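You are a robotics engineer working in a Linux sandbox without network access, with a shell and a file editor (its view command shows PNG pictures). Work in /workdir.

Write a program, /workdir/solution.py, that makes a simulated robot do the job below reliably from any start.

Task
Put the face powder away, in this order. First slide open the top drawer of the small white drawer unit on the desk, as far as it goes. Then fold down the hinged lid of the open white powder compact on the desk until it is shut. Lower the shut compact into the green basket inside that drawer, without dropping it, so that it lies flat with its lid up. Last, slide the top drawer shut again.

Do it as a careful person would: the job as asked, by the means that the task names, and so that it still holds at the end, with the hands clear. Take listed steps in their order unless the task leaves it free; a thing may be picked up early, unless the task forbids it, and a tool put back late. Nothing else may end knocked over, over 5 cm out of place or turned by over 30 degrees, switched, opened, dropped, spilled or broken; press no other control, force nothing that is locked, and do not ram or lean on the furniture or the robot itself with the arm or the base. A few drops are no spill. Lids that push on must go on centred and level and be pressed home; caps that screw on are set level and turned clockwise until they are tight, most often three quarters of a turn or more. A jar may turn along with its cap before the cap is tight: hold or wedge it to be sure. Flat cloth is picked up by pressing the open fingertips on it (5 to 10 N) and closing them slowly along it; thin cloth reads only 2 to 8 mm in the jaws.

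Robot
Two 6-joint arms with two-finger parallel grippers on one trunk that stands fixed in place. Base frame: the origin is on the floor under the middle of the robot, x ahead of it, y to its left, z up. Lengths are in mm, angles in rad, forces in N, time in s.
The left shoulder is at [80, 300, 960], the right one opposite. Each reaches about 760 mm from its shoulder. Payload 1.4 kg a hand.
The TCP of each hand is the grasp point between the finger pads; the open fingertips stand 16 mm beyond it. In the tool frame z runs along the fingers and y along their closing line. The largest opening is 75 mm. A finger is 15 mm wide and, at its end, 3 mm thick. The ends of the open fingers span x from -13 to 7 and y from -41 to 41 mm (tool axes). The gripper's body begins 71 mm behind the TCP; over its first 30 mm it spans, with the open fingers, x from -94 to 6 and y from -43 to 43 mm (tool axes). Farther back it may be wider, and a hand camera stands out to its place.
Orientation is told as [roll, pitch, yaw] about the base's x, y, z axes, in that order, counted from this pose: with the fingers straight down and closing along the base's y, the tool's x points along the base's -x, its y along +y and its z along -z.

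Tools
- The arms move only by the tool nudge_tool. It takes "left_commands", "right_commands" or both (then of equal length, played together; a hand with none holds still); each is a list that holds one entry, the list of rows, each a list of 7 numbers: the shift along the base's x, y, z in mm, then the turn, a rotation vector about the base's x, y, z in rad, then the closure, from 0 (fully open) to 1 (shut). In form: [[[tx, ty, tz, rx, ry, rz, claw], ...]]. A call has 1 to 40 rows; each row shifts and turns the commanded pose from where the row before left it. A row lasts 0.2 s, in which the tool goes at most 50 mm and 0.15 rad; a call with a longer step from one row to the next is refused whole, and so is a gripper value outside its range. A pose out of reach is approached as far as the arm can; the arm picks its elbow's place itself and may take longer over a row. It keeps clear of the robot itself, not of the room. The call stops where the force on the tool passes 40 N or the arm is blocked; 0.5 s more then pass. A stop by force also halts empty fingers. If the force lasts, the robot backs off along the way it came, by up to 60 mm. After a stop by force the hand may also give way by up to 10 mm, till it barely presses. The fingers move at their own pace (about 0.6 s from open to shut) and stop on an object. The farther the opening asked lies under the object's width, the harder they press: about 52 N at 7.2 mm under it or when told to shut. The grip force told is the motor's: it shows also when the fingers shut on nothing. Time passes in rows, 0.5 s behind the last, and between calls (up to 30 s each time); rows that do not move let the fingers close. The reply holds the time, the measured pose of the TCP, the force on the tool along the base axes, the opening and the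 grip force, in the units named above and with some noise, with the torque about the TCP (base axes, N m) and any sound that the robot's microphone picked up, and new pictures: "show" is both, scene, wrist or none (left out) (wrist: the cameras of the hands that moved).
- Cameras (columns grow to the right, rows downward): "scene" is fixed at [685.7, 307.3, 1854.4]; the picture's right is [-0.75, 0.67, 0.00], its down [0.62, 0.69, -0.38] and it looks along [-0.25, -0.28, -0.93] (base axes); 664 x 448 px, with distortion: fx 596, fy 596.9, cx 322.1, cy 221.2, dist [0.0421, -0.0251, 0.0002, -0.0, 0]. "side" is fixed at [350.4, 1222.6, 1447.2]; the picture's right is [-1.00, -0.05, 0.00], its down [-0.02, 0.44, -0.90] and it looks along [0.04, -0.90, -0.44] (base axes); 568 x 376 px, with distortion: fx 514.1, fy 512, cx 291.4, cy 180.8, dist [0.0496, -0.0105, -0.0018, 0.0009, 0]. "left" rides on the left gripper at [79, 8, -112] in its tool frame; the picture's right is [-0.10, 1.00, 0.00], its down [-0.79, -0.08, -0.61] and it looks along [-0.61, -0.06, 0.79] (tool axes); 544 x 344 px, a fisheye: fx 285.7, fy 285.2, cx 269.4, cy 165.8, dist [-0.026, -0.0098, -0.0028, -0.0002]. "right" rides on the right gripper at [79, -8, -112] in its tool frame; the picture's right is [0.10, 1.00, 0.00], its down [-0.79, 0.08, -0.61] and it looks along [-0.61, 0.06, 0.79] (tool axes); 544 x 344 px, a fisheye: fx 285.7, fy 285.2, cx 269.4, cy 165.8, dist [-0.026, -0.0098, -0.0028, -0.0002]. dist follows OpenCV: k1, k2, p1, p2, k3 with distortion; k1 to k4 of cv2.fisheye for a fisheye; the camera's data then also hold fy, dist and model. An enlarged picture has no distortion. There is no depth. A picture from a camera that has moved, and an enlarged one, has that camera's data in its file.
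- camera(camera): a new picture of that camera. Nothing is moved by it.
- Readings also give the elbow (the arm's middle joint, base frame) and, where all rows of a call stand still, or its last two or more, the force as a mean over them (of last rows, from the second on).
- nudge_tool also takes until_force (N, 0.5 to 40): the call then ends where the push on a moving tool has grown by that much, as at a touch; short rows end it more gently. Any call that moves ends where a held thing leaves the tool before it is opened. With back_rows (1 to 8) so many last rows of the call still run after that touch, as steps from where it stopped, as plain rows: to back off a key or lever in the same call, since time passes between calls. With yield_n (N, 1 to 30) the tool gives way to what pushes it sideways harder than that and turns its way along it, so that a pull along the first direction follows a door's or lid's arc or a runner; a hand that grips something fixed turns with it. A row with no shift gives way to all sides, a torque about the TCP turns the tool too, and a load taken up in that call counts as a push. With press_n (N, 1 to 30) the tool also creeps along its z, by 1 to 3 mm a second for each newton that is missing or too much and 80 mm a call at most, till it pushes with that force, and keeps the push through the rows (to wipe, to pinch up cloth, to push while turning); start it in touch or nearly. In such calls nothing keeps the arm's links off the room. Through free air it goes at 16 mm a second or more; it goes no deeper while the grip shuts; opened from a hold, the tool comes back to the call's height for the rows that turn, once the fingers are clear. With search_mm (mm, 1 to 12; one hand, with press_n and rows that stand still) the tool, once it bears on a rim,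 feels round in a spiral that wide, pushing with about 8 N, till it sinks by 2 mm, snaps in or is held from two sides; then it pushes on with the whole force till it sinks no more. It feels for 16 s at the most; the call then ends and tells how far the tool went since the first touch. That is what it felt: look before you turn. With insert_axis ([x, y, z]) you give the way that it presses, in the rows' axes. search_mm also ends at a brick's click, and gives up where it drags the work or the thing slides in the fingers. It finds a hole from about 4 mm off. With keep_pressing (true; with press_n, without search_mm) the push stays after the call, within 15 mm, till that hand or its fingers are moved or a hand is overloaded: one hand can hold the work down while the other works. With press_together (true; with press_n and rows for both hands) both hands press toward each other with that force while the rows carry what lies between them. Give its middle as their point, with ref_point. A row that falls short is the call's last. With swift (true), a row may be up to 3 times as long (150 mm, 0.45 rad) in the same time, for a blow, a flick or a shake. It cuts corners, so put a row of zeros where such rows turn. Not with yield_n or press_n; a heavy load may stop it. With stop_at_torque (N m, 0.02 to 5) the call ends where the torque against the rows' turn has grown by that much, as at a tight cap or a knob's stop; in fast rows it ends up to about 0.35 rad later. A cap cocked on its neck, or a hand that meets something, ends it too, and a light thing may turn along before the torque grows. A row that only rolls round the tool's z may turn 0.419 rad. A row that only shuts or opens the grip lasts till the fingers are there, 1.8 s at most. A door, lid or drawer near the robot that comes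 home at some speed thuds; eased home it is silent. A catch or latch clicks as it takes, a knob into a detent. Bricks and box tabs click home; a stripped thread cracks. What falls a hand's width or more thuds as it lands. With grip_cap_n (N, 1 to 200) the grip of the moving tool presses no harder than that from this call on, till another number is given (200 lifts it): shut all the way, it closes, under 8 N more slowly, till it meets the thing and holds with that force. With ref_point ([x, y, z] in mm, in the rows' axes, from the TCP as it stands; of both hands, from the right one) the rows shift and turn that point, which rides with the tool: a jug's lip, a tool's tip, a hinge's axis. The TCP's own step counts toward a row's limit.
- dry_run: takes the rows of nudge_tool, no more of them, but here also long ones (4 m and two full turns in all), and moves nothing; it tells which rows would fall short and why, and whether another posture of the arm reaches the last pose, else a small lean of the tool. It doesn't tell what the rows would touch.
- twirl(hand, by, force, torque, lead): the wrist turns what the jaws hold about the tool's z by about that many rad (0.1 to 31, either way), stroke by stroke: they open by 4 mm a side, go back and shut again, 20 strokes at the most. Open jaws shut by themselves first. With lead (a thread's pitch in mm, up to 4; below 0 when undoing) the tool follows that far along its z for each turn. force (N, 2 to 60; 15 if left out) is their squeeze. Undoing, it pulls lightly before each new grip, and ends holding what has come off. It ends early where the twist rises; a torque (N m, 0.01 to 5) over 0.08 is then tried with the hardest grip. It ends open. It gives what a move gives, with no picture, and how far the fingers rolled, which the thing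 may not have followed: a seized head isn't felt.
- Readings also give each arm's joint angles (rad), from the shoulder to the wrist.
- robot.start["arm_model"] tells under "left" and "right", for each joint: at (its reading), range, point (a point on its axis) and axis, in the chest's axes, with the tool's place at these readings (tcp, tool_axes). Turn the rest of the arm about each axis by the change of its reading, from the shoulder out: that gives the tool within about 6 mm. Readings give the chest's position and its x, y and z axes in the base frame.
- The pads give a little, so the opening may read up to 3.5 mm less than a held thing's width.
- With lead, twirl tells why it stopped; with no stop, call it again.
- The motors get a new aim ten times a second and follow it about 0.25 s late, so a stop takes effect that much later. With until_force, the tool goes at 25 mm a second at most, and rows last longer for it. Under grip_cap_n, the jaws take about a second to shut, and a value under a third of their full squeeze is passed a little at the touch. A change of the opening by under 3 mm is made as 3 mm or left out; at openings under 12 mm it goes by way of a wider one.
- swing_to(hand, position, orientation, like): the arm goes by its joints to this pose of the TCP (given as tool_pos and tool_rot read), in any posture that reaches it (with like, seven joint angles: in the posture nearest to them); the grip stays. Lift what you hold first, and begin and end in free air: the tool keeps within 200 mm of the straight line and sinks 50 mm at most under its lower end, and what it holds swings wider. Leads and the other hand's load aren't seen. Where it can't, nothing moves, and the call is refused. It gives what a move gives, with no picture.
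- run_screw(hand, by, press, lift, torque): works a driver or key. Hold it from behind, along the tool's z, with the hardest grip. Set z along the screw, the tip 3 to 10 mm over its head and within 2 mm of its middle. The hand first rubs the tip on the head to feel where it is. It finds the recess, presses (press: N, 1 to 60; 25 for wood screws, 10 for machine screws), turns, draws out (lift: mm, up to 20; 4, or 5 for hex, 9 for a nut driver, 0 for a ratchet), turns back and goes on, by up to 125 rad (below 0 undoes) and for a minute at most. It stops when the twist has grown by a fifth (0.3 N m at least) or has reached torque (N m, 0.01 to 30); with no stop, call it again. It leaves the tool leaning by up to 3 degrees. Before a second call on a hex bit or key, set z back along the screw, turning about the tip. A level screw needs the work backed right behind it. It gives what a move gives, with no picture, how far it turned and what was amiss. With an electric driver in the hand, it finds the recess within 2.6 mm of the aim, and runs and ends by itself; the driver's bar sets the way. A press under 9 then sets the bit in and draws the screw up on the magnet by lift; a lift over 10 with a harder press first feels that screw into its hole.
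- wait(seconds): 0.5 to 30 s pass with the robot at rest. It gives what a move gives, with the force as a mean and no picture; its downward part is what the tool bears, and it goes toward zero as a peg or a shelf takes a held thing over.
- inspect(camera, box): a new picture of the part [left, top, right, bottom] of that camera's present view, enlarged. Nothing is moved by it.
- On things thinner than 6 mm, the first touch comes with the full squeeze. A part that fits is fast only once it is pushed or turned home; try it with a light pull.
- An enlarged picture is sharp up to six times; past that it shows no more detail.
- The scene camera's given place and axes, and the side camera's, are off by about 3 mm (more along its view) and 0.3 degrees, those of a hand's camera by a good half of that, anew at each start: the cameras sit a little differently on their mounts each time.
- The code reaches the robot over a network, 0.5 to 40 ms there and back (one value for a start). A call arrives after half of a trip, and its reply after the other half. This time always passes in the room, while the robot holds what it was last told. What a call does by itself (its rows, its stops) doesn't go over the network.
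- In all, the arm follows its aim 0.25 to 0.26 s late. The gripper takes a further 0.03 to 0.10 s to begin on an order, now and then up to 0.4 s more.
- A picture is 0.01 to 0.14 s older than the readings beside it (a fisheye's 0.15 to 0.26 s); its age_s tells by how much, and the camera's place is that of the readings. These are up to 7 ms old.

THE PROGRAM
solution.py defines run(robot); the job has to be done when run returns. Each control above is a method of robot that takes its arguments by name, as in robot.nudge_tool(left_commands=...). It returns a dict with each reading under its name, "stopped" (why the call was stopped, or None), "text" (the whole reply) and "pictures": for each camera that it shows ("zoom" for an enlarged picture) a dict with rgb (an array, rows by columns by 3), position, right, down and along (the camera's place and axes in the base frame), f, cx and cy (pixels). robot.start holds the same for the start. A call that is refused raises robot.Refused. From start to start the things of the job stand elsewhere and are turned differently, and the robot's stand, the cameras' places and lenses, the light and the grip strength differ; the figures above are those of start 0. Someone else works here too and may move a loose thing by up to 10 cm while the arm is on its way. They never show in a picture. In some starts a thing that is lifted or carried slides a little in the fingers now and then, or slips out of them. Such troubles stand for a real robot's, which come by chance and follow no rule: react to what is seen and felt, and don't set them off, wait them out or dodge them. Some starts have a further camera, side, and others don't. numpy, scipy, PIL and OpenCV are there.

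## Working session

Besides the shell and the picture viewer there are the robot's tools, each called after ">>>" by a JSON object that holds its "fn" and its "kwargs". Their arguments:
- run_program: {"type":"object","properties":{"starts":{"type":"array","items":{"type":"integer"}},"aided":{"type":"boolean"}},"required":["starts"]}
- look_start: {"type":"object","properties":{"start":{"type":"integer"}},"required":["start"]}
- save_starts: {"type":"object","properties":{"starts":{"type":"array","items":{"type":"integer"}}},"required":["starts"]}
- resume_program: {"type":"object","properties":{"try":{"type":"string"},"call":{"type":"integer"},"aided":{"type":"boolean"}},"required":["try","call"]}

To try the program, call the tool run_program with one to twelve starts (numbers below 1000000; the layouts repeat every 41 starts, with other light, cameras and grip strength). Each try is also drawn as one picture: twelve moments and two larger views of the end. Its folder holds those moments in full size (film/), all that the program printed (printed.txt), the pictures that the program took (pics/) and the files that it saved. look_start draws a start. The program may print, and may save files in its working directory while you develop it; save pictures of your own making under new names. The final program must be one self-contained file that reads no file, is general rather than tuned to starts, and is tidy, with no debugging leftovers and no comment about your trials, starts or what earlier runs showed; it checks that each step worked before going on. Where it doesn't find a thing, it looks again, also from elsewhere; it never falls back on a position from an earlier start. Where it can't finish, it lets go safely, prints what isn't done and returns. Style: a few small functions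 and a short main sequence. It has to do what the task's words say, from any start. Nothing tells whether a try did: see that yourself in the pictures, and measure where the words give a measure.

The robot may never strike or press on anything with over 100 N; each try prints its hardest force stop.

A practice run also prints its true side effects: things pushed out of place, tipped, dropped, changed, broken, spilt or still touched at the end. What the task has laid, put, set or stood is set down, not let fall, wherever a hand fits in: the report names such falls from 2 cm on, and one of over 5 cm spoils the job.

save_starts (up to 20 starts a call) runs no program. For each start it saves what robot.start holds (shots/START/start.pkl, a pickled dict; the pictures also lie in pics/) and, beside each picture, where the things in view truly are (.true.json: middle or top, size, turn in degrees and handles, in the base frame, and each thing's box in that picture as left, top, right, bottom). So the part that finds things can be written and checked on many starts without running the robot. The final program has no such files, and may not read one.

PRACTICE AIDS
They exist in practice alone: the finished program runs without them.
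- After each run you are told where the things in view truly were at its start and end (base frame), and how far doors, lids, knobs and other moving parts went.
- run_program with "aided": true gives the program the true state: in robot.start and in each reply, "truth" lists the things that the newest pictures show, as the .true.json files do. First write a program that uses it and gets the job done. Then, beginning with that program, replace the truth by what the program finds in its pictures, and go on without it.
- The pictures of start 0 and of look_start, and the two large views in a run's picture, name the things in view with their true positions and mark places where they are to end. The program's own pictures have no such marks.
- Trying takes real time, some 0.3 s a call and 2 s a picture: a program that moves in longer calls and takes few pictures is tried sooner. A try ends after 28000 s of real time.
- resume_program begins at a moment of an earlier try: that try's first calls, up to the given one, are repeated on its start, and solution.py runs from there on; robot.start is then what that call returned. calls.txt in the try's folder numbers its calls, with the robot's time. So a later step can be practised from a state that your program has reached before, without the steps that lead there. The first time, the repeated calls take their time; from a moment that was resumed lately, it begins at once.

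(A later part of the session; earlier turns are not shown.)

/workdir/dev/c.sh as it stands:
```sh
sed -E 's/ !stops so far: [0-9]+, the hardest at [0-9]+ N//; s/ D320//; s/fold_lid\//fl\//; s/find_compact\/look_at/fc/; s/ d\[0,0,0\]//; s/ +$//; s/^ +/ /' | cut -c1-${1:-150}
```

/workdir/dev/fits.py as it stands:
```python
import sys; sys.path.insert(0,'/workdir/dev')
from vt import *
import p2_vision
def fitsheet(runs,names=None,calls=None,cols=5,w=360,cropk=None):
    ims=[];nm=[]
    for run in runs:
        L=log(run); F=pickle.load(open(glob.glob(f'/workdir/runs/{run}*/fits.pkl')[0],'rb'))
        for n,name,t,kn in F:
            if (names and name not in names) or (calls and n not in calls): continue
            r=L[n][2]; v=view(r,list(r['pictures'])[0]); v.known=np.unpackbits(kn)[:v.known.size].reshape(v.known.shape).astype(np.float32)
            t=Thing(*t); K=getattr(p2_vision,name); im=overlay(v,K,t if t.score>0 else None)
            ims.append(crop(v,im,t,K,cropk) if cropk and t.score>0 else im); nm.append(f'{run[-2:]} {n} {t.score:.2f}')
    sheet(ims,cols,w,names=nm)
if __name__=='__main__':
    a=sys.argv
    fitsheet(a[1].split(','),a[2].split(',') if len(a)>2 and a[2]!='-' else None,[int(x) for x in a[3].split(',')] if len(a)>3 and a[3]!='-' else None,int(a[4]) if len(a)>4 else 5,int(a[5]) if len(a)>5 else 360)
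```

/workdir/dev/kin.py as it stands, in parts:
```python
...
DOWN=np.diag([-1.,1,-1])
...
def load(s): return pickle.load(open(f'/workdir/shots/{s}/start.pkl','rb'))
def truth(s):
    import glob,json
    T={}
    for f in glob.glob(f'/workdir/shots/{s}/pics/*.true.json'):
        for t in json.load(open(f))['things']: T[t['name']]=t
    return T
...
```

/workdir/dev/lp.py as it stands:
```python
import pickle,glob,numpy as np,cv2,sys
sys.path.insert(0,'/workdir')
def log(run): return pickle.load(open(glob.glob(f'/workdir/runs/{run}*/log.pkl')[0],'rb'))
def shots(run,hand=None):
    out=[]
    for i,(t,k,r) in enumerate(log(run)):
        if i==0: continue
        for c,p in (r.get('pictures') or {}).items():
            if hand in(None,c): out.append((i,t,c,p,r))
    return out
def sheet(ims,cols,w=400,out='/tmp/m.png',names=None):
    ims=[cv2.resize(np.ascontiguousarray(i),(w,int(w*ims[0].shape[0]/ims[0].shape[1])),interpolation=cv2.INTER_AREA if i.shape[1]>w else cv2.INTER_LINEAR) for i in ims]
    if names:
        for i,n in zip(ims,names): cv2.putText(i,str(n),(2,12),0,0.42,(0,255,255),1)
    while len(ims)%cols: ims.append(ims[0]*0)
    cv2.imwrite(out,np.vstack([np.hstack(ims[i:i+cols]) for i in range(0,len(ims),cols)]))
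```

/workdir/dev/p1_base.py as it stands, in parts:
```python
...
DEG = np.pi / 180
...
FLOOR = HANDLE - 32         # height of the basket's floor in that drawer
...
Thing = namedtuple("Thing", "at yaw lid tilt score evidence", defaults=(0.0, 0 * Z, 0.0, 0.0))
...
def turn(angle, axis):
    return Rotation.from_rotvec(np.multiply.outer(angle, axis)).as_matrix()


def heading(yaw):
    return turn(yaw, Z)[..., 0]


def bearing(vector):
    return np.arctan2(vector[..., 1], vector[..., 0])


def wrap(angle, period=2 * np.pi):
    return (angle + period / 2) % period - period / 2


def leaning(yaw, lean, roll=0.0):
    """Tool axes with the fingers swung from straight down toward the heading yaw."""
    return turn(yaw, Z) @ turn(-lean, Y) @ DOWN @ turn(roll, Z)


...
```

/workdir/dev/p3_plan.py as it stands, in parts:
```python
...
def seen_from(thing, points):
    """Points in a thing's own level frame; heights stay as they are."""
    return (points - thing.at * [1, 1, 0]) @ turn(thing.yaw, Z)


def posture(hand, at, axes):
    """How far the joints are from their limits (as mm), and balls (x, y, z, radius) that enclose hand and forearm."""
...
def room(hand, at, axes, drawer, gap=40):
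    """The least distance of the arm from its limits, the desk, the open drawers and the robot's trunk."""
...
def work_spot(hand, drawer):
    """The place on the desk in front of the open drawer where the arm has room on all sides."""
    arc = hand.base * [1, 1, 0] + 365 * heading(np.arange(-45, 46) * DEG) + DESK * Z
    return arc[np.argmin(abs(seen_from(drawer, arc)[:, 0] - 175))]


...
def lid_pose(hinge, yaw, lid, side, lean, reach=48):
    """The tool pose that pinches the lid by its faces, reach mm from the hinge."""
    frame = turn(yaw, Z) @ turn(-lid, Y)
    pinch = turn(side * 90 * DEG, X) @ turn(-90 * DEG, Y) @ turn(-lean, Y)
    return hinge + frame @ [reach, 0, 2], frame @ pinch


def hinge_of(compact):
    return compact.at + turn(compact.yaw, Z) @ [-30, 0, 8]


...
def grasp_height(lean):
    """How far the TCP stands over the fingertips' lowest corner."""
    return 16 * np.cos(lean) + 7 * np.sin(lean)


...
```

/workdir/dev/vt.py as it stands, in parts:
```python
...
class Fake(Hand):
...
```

```bash
cd /workdir; python3 - <<'E'
import sys; sys.path.insert(0,'/workdir/dev')
from fits import *
from p3_plan import *
L=log('013_start8')
ims=[L[n][2]['pictures']['left']['rgb'][...,::-1].copy() for n in (123,126,143)]
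fs=sorted(glob.glob('/workdir/runs/013_start8/film/*.png')); print([f[-11:] for f in fs])
ims+=[cv2.imread(f) for f in fs[6:9]]
sheet(ims,3,520)
for n in (126,130):
    h=Fake(L[n][2],'left'); h.base=np.array([60,300,960.]); print(h.at,np.degrees(bearing(h.axes[:,2])),np.degrees(np.arccos(-h.axes[2,2])),L[n][2]['left_joint angles'],L[n][2]['left_elbow'],L[n][2]['left_torque'],L[n][2]['left_force'])
    D=Thing(np.array([436,59,954.]),135*DEG); sp,c,r=posture(h,h.at[None],h.axes[None]); print(sp, seen_from(D,c[0])[8:].round())
E
```

```text
['m/00_0s.png', '/01_17s.png', '/02_43s.png', '/03_62s.png', '/04_83s.png', '05_110s.png', '06_131s.png', '07_167s.png', '08_196s.png', '09_233s.png', '10_290s.png', '11_340s.png']
[553.4 -33.5 980.1] 0.19683800520616307 47.384031386748745 [0.695, 0.918, 0.0, 0.646, 0.883, 2.065, 0.513] [237.0, 153.2, 1119.8] [0.07, 0.0, 0.0] [-1.4, 1.2, -0.5]
[10.3] [[ -76.   50. 1044.]
 [ -60.   63. 1023.]
 [ -38.   80.  999.]
 [-121.   45. 1157.]
 [ -36.   53. 1182.]
 [  25.   58. 1167.]
 [  86.   64. 1151.]
 [ 147.   69. 1136.]]
[553.4 -34.9 969.5] -2.132835322748216 45.36626378685407 [0.682, 0.925, 0.0, 0.66, 0.876, 2.014, 0.527] [239.0, 154.1, 1118.9] [0.09, 3.07, 0.18] [-5.0, 1.9, 18.8]
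[11.2] [[ -76.   47. 1037.]
 [ -60.   61. 1016.]
 [ -38.   79.  993.]
 [-123.   38. 1149.]
 [ -38.   47. 1175.]
 [  24.   53. 1161.]
 [  85.   59. 1147.]
 [ 146.   66. 1134.]]
```

View /tmp/m.png

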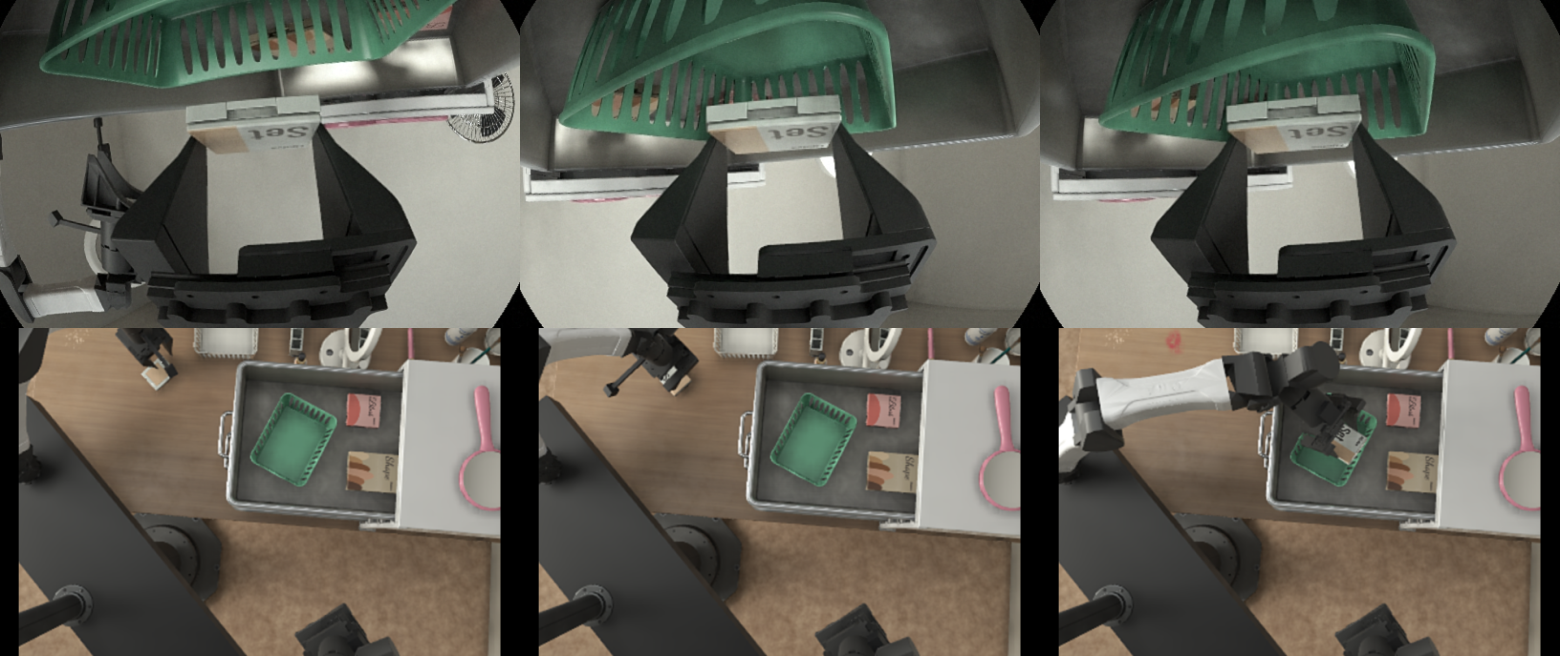

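```bash
cd /workdir; cat > /tmp/q.py <<'E'
import sys; sys.path.insert(0,'/workdir/dev')
from p3_plan import *
from kin import load,truth,Arm
from lp import log
import glob
np.set_printoptions(precision=0,suppress=True,linewidth=170)
class H: base=np.array([60,300,960.])
leans=np.arange(0,60,1)*DEG
for r in range(480,700,20):
    at=H.base*[1,1,0]+r*X+FLOOR*Z+np.outer(grasp_height(leans),Z); sp=posture(H,at,leaning(0,leans))[0]
    print(r,[int(np.argmax(sp>m)) for m in(-8,0,8)],end='; ')
print()
print([ (j['range']) for j in load(0)['arm_model']['left']['joints']] if 'joints' in load(0)['arm_model']['left'] else load(0)['arm_model']['left'])
out=heading(135*DEG)
for s in range(30):
    T=truth(s)
    if 'green basket' not in T: continue
    D=Thing(np.array(T['face drawer']['handles'][0])+320*out,135*DEG); g=T['green basket']; B=np.array(g['centre'])+320*out
    print(s,'r%.0f'%norm((B-H.base)[:2]),seen_from(D,B)[:2],'%.0f'%(wrap((g['yaw']-135)*DEG,np.pi)/DEG),end=' | ')
print()
for f in sorted(glob.glob('runs/01[23]_start*')):
    L=log(f[5:]+''*0) if 0 else __import__('pickle').load(open(f+'/log.pkl','rb'))
    rel=[i for i,(t,k,r) in enumerate(L) if t.startswith('lay_down') and r['left_finger_gap']>64]
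    if not rel: continue
    r=L[rel[0]-1][2]; ax=Rotation.from_euler('xyz',r['left_tool_rot']).as_matrix()@DOWN; p=np.array(r['left_tool_pos'])
    print(f[5:],'r%.0f'%norm((p-H.base)[:2]),'z%.0f'%p[2],'lean%.0f'%(np.arccos(-ax[2,2])/DEG),'off%.0f'%((bearing(ax[:,2])-bearing(p-H.base))/DEG),np.round(r['left_joint angles'],2).tolist(),r['left_torque'])
E
python3 /tmp/q.py
```

```text
480 [10, 10, 12]; 500 [12, 14, 16]; 520 [17, 19, 21]; 540 [21, 23, 25]; 560 [26, 28, 29]; 580 [30, 32, 34]; 600 [34, 36, 38]; 620 [39, 40, 42]; 640 [43, 45, 47]; 660 [47, 49, 51]; 680 [52, 54, 56]; 
{'at': [0.00244, 0.46391, 0.0, 1.627, 1.04545, 1.56382, -0.00471], 'range': [[-2.58309, 3.01942], [-1.53589, 2.05949], [0.0, 0.0], [0.03491, 3.05433], [-1.53589, 1.53589], [0.03491, 3.10669], [-2.05949, 2.05949]], 'point': [[60.0, 300.0, -40.9], [80.0, 299.9, 0.0], [80.0, 299.9, 0.0], [198.1, 299.6, 236.1], [440.5, 299.1, 166.4], [480.4, 299.0, 92.6], [441.1, 298.8, 57.1]], 'axis': [[0.0, 0.0, -1.0], [0.0024, 1.0, 0.0], [0.0, 0.0, 0.0], [0.0024, 1.0, 0.0], [0.0024, 1.0, 0.0], [1.0, -0.0024, 0.0054], [-0.0054, 0.0069, 1.0]], 'slides': [False, False, False, False, False, False, False], 'tcp': [397.8, 298.2, -74.1], 'tool_axes': [[-1.0, 0.0071, -0.0054], [0.0072, 1.0, -0.0069], [0.0054, -0.0069, -1.0]]}
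0 r551 [-150.   16.] 0 | 1 r623 [-158.  -42.] 2 | 3 r547 [-107.   35.] 0 | 4 r597 [-146.  -38.] 73 | 6 r612 [-120.  -62.] 86 | 7 r619 [-138.  -36.] 78 | 8 r591 [-148.    4.] -24 | 9 r567 [-130.   65.] 86 | 10 r620 [-121.   19.] -85 | 11 r564 [-118.   39.] -89 | 12 r545 [-127.  -40.] -23 | 13 r572 [-134.   37.] -9 | 14 r595 [-136.  -21.] 65 | 15 r582 [-136.  -12.] -85 | 16 r594 [-146.   24.] -33 | 17 r565 [-117.  -21.] -13 | 18 r588 [-160.  -24.] 89 | 19 r583 [-126.   41.] 10 | 20 r587 [-121.  -42.] -26 | 21 r552 [-152.   22.] 10 | 22 r508 [-107.   22.] 9 | 23 r610 [-129.  -35.] -15 | 24 r520 [-120.   22.] -85 | 25 r573 [-120.    8.] 12 | 26 r594 [-98.  35.] 0 | 27 r594 [-98.  35.] 0 | 28 r556 [-117.   36.] 10 | 29 r649 [-151.   19.] -87 | 
012_start0 r537 z941 lean26 off-10 [0.53, 0.9, 0.0, 0.69, 1.11, 1.49, -0.17] [-0.09, 0.04, -0.03]
012_start1 r599 z942 lean38 off-14 [0.47, 1.03, 0.0, 0.52, 0.96, 1.4, -0.23] [-0.14, -0.09, -0.02]
012_start2 r586 z939 lean37 off-20 [0.42, 0.93, 0.0, 0.71, 0.88, 1.34, -0.33] [0.1, 0.21, -0.01]
012_start3 r542 z944 lean31 off-5 [0.67, 0.78, 0.0, 0.92, 0.9, 1.52, -0.09] [-0.02, -0.05, 0.04]
013_start10 r613 z931 lean41 off4 [0.57, 0.98, 0.0, 0.7, 0.75, 1.62, 0.07] [0.12, 0.21, 0.06]
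013_start11 r529 z937 lean22 off-11 [0.57, 0.95, 0.0, 0.62, 1.19, 1.5, -0.18] [-0.1, 0.37, -0.09]
013_start4 r591 z940 lean37 off-21 [0.49, 1.0, 0.0, 0.58, 0.95, 1.33, -0.35] [0.25, 0.09, 0.08]
013_start5 r549 z951 lean29 off-18 [0.42, 0.94, 0.0, 0.61, 1.12, 1.41, -0.32] [0.0, -0.07, 0.0]
013_start6 r609 z938 lean41 off-16 [0.3, 0.97, 0.0, 0.68, 0.79, 1.37, -0.26] [0.0, 0.14, 0.03]
013_start7 r646 z965 lean49 off6 [0.59, 1.1, 0.0, 0.4, 0.8, 1.66, 0.09] [-0.58, 0.91, -0.23]
013_start9 r549 z946 lean29 off-1 [0.72, 0.87, 0.0, 0.75, 1.0, 1.56, -0.01] [-0.02, 0.06, 0.06]
```

```bash
cd /workdir; cat > /tmp/q.py <<'E'
import sys; sys.path.insert(0,'/workdir/dev')
from p3_plan import *
from lp import *
np.set_printoptions(precision=0,suppress=True,linewidth=170)
ims=[];nm=[]
for f in sorted(glob.glob('runs/01[23]_start*')):
    L=pickle.load(open(f+'/log.pkl','rb')); F=pickle.load(open(f+'/fits.pkl','rb'))
    i=max(i for i,(t,k,r) in enumerate(L) if t=='open_drawer/slide'); end=np.array(L[i-1][2]['right_tool_pos']); rel=np.array(L[i][2]['right_tool_pos'])
    j=min(i for i,(t,k,r) in enumerate(L) if t=='open_drawer/slide'); 
    n,name,t,_=[x for x in F if x[1]=='BASKET' and L[x[0]][0].startswith('lay_down')][0]
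    T={t['name']:t for t in L[n][2]['truth']}; R=turn(135*DEG,Z); h=np.array(T['face drawer']['handles'][0])
    u=[x for x in F if x[1]=='UNIT'][-1][2]
    eb=(t[0]-np.array(T['green basket']['centre'])+26*Z)@R
    way=bearing(end-np.array(L[j-1][2]['right_tool_pos']))/DEG
    print(f[5:],'handle err',(end-h)@R,'fit',(u[0]-h+320*R[:,0])@R,'yaw %.1f'%way,'basket err',eb,'net',(end-h)@R-eb,'tilt',(t[3]@R/DEG)[:2])
    n=[x for x in F if x[1]=='BASKET'][0][0]; ims.append(L[n][2]['pictures']['left']['rgb'][...,::-1].copy()); nm.append(f[5:])
sheet(ims,4,400,names=nm)
E
python3 /tmp/q.py; grep -E 'lay_down|= .* BASKET' runs/013_start7/trace.txt | tail -22 | sh dev/c.sh 130
```

```text
012_start0 handle err [15.  7. 12.] fit [17.  7. 12.] yaw 134.9 basket err [4. 2. 4.] net [10.  4.  8.] tilt [1. 1.]
012_start1 handle err [ 4. -4. -1.] fit [ 3. -3. -3.] yaw 134.8 basket err [1. 5. 2.] net [ 3. -9. -3.] tilt [3. 1.]
012_start2 handle err [ 5. -3.  3.] fit [ 5.  0. -2.] yaw 134.7 basket err [-0. -0. -1.] net [ 5. -3.  4.] tilt [ 4. -0.]
012_start3 handle err [12.  7. 14.] fit [12.  8. 17.] yaw 135.0 basket err [0. 4. 8.] net [11.  3.  7.] tilt [-0.  0.]
013_start10 handle err [  1. -11. -10.] fit [  0.  -8. -19.] yaw 134.9 basket err [ 437.  380. -922.] net [-436. -391.  912.] tilt [0. 0.]
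013_start11 handle err [ 9. -3. -1.] fit [ 9. -1. -7.] yaw 134.8 basket err [ 40.  -6. -10.] net [-31.   3.   9.] tilt [ 1. -3.]
013_start4 handle err [-2. -3. -2.] fit [ 1. -3. -5.] yaw 134.6 basket err [-6.  1. -2.] net [ 4. -3. -0.] tilt [ 1. -0.]
013_start5 handle err [ 10. -14.   1.] fit [ 8. -7. -3.] yaw 134.2 basket err [-5.  2.  9.] net [ 15. -16.  -7.] tilt [-2.  5.]
013_start6 handle err [12.  5.  7.] fit [12.  6.  8.] yaw 134.8 basket err [-8.  6. -5.] net [19. -1. 12.] tilt [-2.  1.]
013_start7 handle err [7. 2. 4.] fit [7. 1. 5.] yaw 135.1 basket err [ 1.  7. 15.] net [  6.  -5. -11.] tilt [-1.  6.]
013_start8 handle err [20.  9.  8.] fit [18.  9. 11.] yaw 135.2 basket err [  5. -11.  -5.] net [15. 20. 13.] tilt [ 2. -0.]
013_start9 handle err [ 1. -2. -5.] fit [ -0.  -2. -12.] yaw 135.1 basket err [-1.  3.  5.] net [  2.  -4. -10.] tilt [0. 2.]
130 lay_down t197 d[-1,0,-4] p[594,-49,1028] F[5,-3,3] g59
131 lay_down t198 d[0,0,4] p[594,-49,1028] F[-4,3,-4] g59
132 lay_down t199 d[1,0,-31] p[595,-48,1005] F[4,-3,2] g59
133 lay_down t200 d[-1,-1,-8] p[595,-49,1000] F[-6,4,-1] g59
134 lay_down t201 p[594,-50,1000] F[-1,0,1] g59   C[601,-49,974] y154 t10 L0 B[592,-32] y-147
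 = fit BASKET [595,-36,936] y36 L-0 tilt[-2.8 -4. ] s0.80 e375
135 lay_down t202 d[0,1,-28] p[600,-48,995] F[4,-2,5] g59
136 lay_down t203 d[-6,-1,-23] p[600,-49,992] F[-7,6,4] g59
137 lay_down t204 d[-6,0,-20] p[601,-52,966] F[-5,5,2] g59
138 lay_down t205 d[-7,4,6] p[599,-54,967] F[12,-6,6] g59
139 lay_down t206 d[-5,5,-14] p[609,-47,968] F[5,1,3] g59
140 lay_down t207 d[-14,-2,-16] p[607,-47,967] F[5,2,3] g59  !left hand out of reach, approached as far as the arm can: row 3 (row
141 lay_down t208 d[-13,-1,-15] p[604,-52,965] F[4,4,7] g59
142 lay_down t209 d[-10,3,-13] p[605,-51,966] F[4,3,7] g59  !left hand out of reach, approached as far as the arm can: row 1 (row 
143 lay_down t210 d[0,0,-8] p[603,-49,965] F[7,1,9] g59
144 lay_down t211 p[606,-45,965] F[1,7,7] g68
145 lay_down t212 d[0,0,12] p[608,-46,966] F[4,4,6] g68
146 lay_down t212 d[-14,-3,6] p[599,-50,966] F[16,-4,6] g68
147 lay_down t214 d[-5,1,31] p[588,-55,970] F[13,-6,0] g68
148 lay_down t216 d[6,7,62] p[574,-71,997] F[21,-15,-4] g68
 = fit BASKET [555,-37,936] y34 L-0 tilt[ -1.5 -11.6] s0.65 e271
 = fit BASKET [561,-41,941] y35 L-0 tilt[-0.6 -6.1] s0.69 e469
```

View /tmp/m.png

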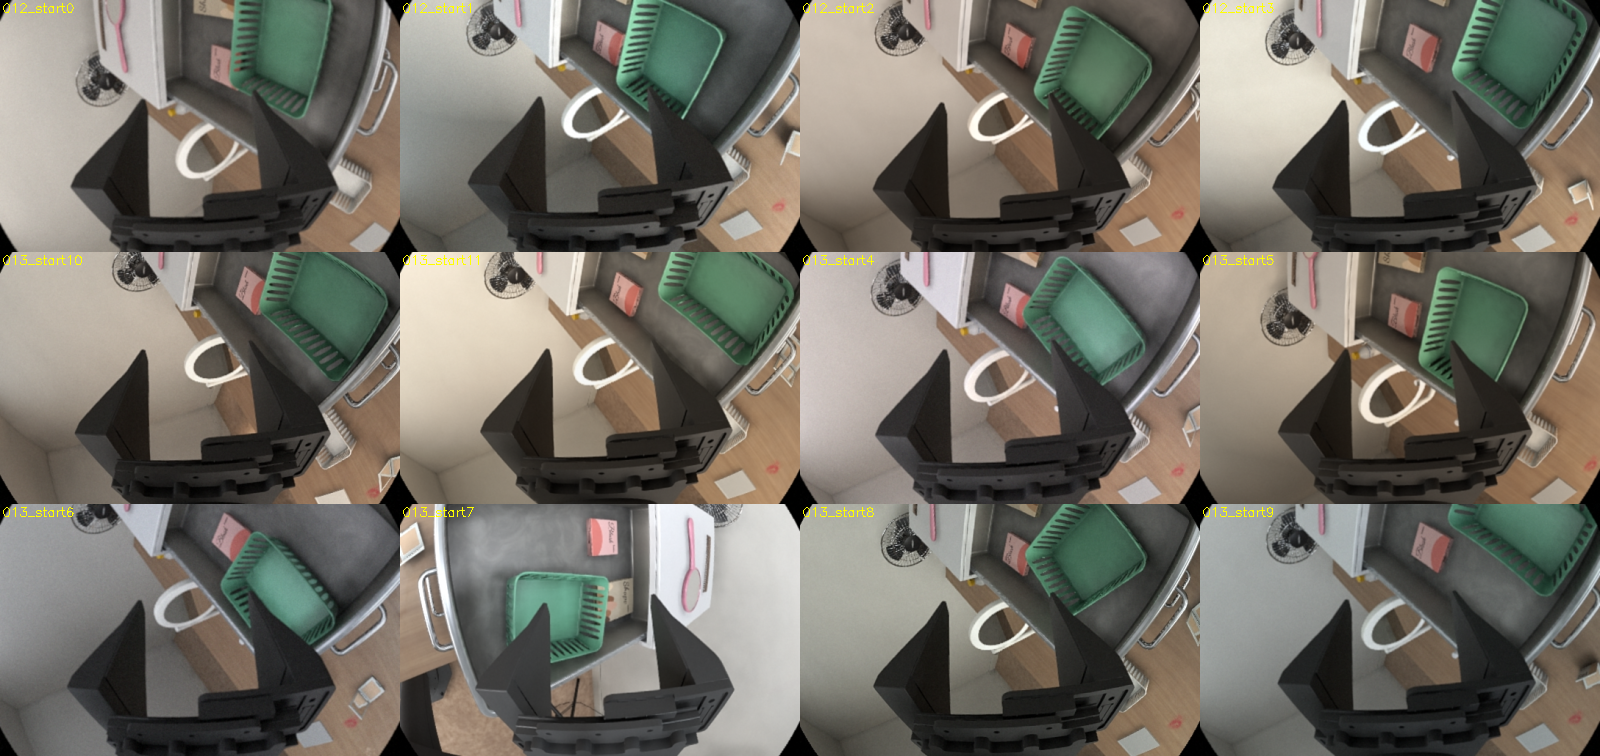

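```bash
cd /workdir; grep -A2 'lies_in_basket/look_at' runs/013_start11/trace.txt | sh dev/c.sh 130; for s in 4 6 9; do grep -E 'shut_drawer/slide' runs/013_start$s/trace.txt | tail -8 | sed 's/shut_drawer.slide//' | sh dev/c.sh 75; echo; done; python3 - <<'E'
import sys; sys.path.insert(0,'/workdir/dev')
from lp import *
L=log('013_start7'); print([k for k in L[140][2] if 'reach' in k], L[140][2][[k for k in L[140][2] if 'reach' in k][0]])
E
```

```text
195 lies_in_basket/look_at t288 p[525,-26,1062] F[4,-4,2] g75   C[502,2,926] y-136 t0 L-0 B[520,-18] y-135
 = search COMPACT [499,13,915] y-133 L-1 tilt[-2.4 -2.1] s0.83 e264
 = fit BASKET [536,-24,925] y47 L0 tilt[9.  8.1] s0.73 e603
--
197 lies_in_basket/look_at t292 p[518,-16,1107] F[0,0,-2] g75   C[502,2,926] y-136 t0 L-0 B[520,-18] y-135
 = search COMPACT [491,20,917] y-132 L-2 tilt[-3.  -3.5] s0.86 e299
 = fit BASKET [539,-22,925] y47 L0 tilt[6.8 7.1] s0.71 e548
125  t192 d[42,-43,0] p[646,-152,949] F[-16,-2,2] g9
126  t194 d[6,-6,-1] p[653,-158,949] F[-12,-2,2] g9
127  t196 d[6,-6,0] p[660,-165,949] F[-12,-2,2] g9
128  t198 d[6,-6,0] p[666,-172,949] F[-14,-2,1] g9
129  t200 d[6,-6,0] p[667,-172,949] F[-26,-2,4] g9
130  t203 d[7,-6,0] p[666,-171,950] F[-2,0,-1] g9 !stopped in row 8 (right 
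131  t204 p[666,-171,949] F[-2,0,1] g9
132  t205 p[666,-171,948] F[-1,0,1] g50

125  t196 d[43,-42,0] p[699,-69,963] F[-16,-4,0] g9
126  t199 d[6,-6,1] p[707,-77,963] F[-18,-3,1] g9
127  t201 d[7,-6,0] p[713,-83,964] F[-16,-3,2] g9
128  t203 d[6,-6,0] p[720,-90,964] F[-18,-4,1] g9
129  t205 d[6,-6,0] p[724,-94,963] F[-23,-5,2] g9  !heard: thud
130  t207 d[6,-6,0] p[724,-94,964] F[0,2,0] g9 !stopped in row 7 (right han
131  t208 p[724,-94,964] F[0,1,0] g9
132  t209 p[724,-94,964] F[0,0,-1] g50

120  t195 d[42,-42,-1] p[647,-148,944] F[-10,-1,1] g9
121  t197 d[6,-6,0] p[653,-154,944] F[-10,-1,2] g9
122  t199 d[6,-6,0] p[659,-160,944] F[-10,-1,1] g9
123  t201 d[6,-6,0] p[666,-167,944] F[-10,-1,0] g9
124  t203 d[6,-6,0] p[668,-169,944] F[-18,0,2] g9
125  t206 d[7,-6,0] p[669,-169,943] F[-30,-1,4] g9
126  t206 d[-10,11,-1] p[668,-169,944] F[-13,-2,2] g9
127  t207 p[672,-176,949] F[-4,-1,1] g50

['left hand out of reach, approached as far as the arm can'] row 3 (row 3: the arm is stretched; short by 6.0 mm and 0.035 rad)
```

```bash
cd /workdir; cat > /tmp/q.py <<'E'
import sys; sys.path.insert(0,'/workdir/dev')
from p3_plan import *
from kin import load,truth,Arm
np.set_printoptions(precision=0,suppress=True,linewidth=170)
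class H: base=np.array([60,300,960.])
out=heading(135*DEG)
for s in (0,1,10):
    T=truth(s); h=tuple(T['face drawer']['handles'][0])
    D=Thing(np.array(h)+320*out,135*DEG); w=work_spot(H,D); print(s,h,'spot',w)
    for side in(-1,1):
      for dr in (0,15):
        o=f'  side{side} dr{dr}'
        for df in (-45,-30,-15,0,15,30,45):
            b=bearing(w-H.base); f=b+np.pi+df*DEG; end=hinge_of(Thing(w+dr*heading(b),f)); lids=np.array([100,60,30,24])*DEG
            at,ax=lid_pose(end,f,lids,side,0); r=room(H,at,ax,D,4)
            o+=f' {df}:{np.r_[r[:2].min(),r[2:]]}'
        print(o)
E
python3 /tmp/q.py
```

```text
0 (662.0, -96.0, 954.0) spot [419. 363. 720.]
  side-1 dr0 -45:[88. 29. 15.] -30:[81. 29. 15.] -15:[84. 10. -6.] 0:[ 79.  -8. -63.] 15:[ 60.  -9. -77.] 30:[ 14.   8. -22.] 45:[-36. -37. -30.]
  side-1 dr15 -45:[73. 29. 15.] -30:[70. 29. 15.] -15:[72. 23.  7.] 0:[ 71.   6. -43.] 15:[ 59.   5. -55.] 30:[14. 21. -4.] 45:[-35. -34. -25.]
  side1 dr0 -45:[-36. -37. -30.] -30:[ 14.  -1. -22.] -15:[ 58.  -9. -77.] 0:[ 67.   3. -63.] 15:[87. 29.  2.] 30:[75. 29. 15.] 45:[65. 24. 15.]
  side1 dr15 -45:[-35. -34. -25.] -30:[14. 12. -5.] -15:[ 51.   5. -55.] 0:[ 65.  17. -43.] 15:[72. 29. 15.] 30:[70. 29. 15.] 45:[58. 16. 15.]
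1 (697.0, -132.0, 954.0) spot [425. 294. 720.]
  side-1 dr0 -45:[57. 29. 15.] -30:[78. 29. 15.] -15:[63. 23.  2.] 0:[ 60.   0. -63.] 15:[ 60.  -7. -77.] 30:[ 14.   5. -22.] 45:[-36. -37. -30.]
  side-1 dr15 -45:[52. 29. 15.] -30:[68. 29. 15.] -15:[55. 29. 15.] 0:[ 56.  14. -43.] 15:[ 59.   7. -55.] 30:[14. 18. -4.] 45:[-35. -34. -25.]
  side1 dr0 -45:[-36. -37. -30.] -30:[ 14.   6. -22.] -15:[ 34.  -7. -77.] 0:[ 37.  -1. -63.] 15:[51. 21.  2.] 30:[68. 29. 15.] 45:[45. 29. 15.]
  side1 dr15 -45:[-35. -34. -25.] -30:[14. 19. -4.] -15:[ 23.   7. -55.] 0:[ 29.  13. -43.] 15:[46. 29. 15.] 30:[58. 29. 15.] 45:[37. 29. 15.]
10 (733.0, -167.0, 954.0) spot [416. 218. 720.]
  side-1 dr0 -45:[32. 29. 15.] -30:[49. 29. 15.] -15:[65. 29.  2.] 0:[ 64.   3. -63.] 15:[ 55. -10. -77.] 30:[ 14.  -4. -22.] 45:[-36. -37. -30.]
  side-1 dr15 -45:[25. 29. 15.] -30:[36. 29. 15.] -15:[52. 29. 15.] 0:[ 51.  17. -43.] 15:[ 42.   4. -55.] 30:[14.  9. -8.] 45:[-35. -34. -25.]
  side1 dr0 -45:[-36. -37. -30.] -30:[ 14.   8. -22.] -15:[  8. -11. -77.] 0:[ 10. -11. -63.] 15:[ 25.   5. -11.] 30:[45. 29. 15.] 45:[59. 29. 15.]
  side1 dr15 -45:[-35. -34. -25.] -30:[ 3. 21. -4.] -15:[ -4.   3. -55.] 0:[  3.   3. -43.] 15:[22. 18.  2.] 30:[32. 29. 15.] 45:[46. 29. 15.]
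```

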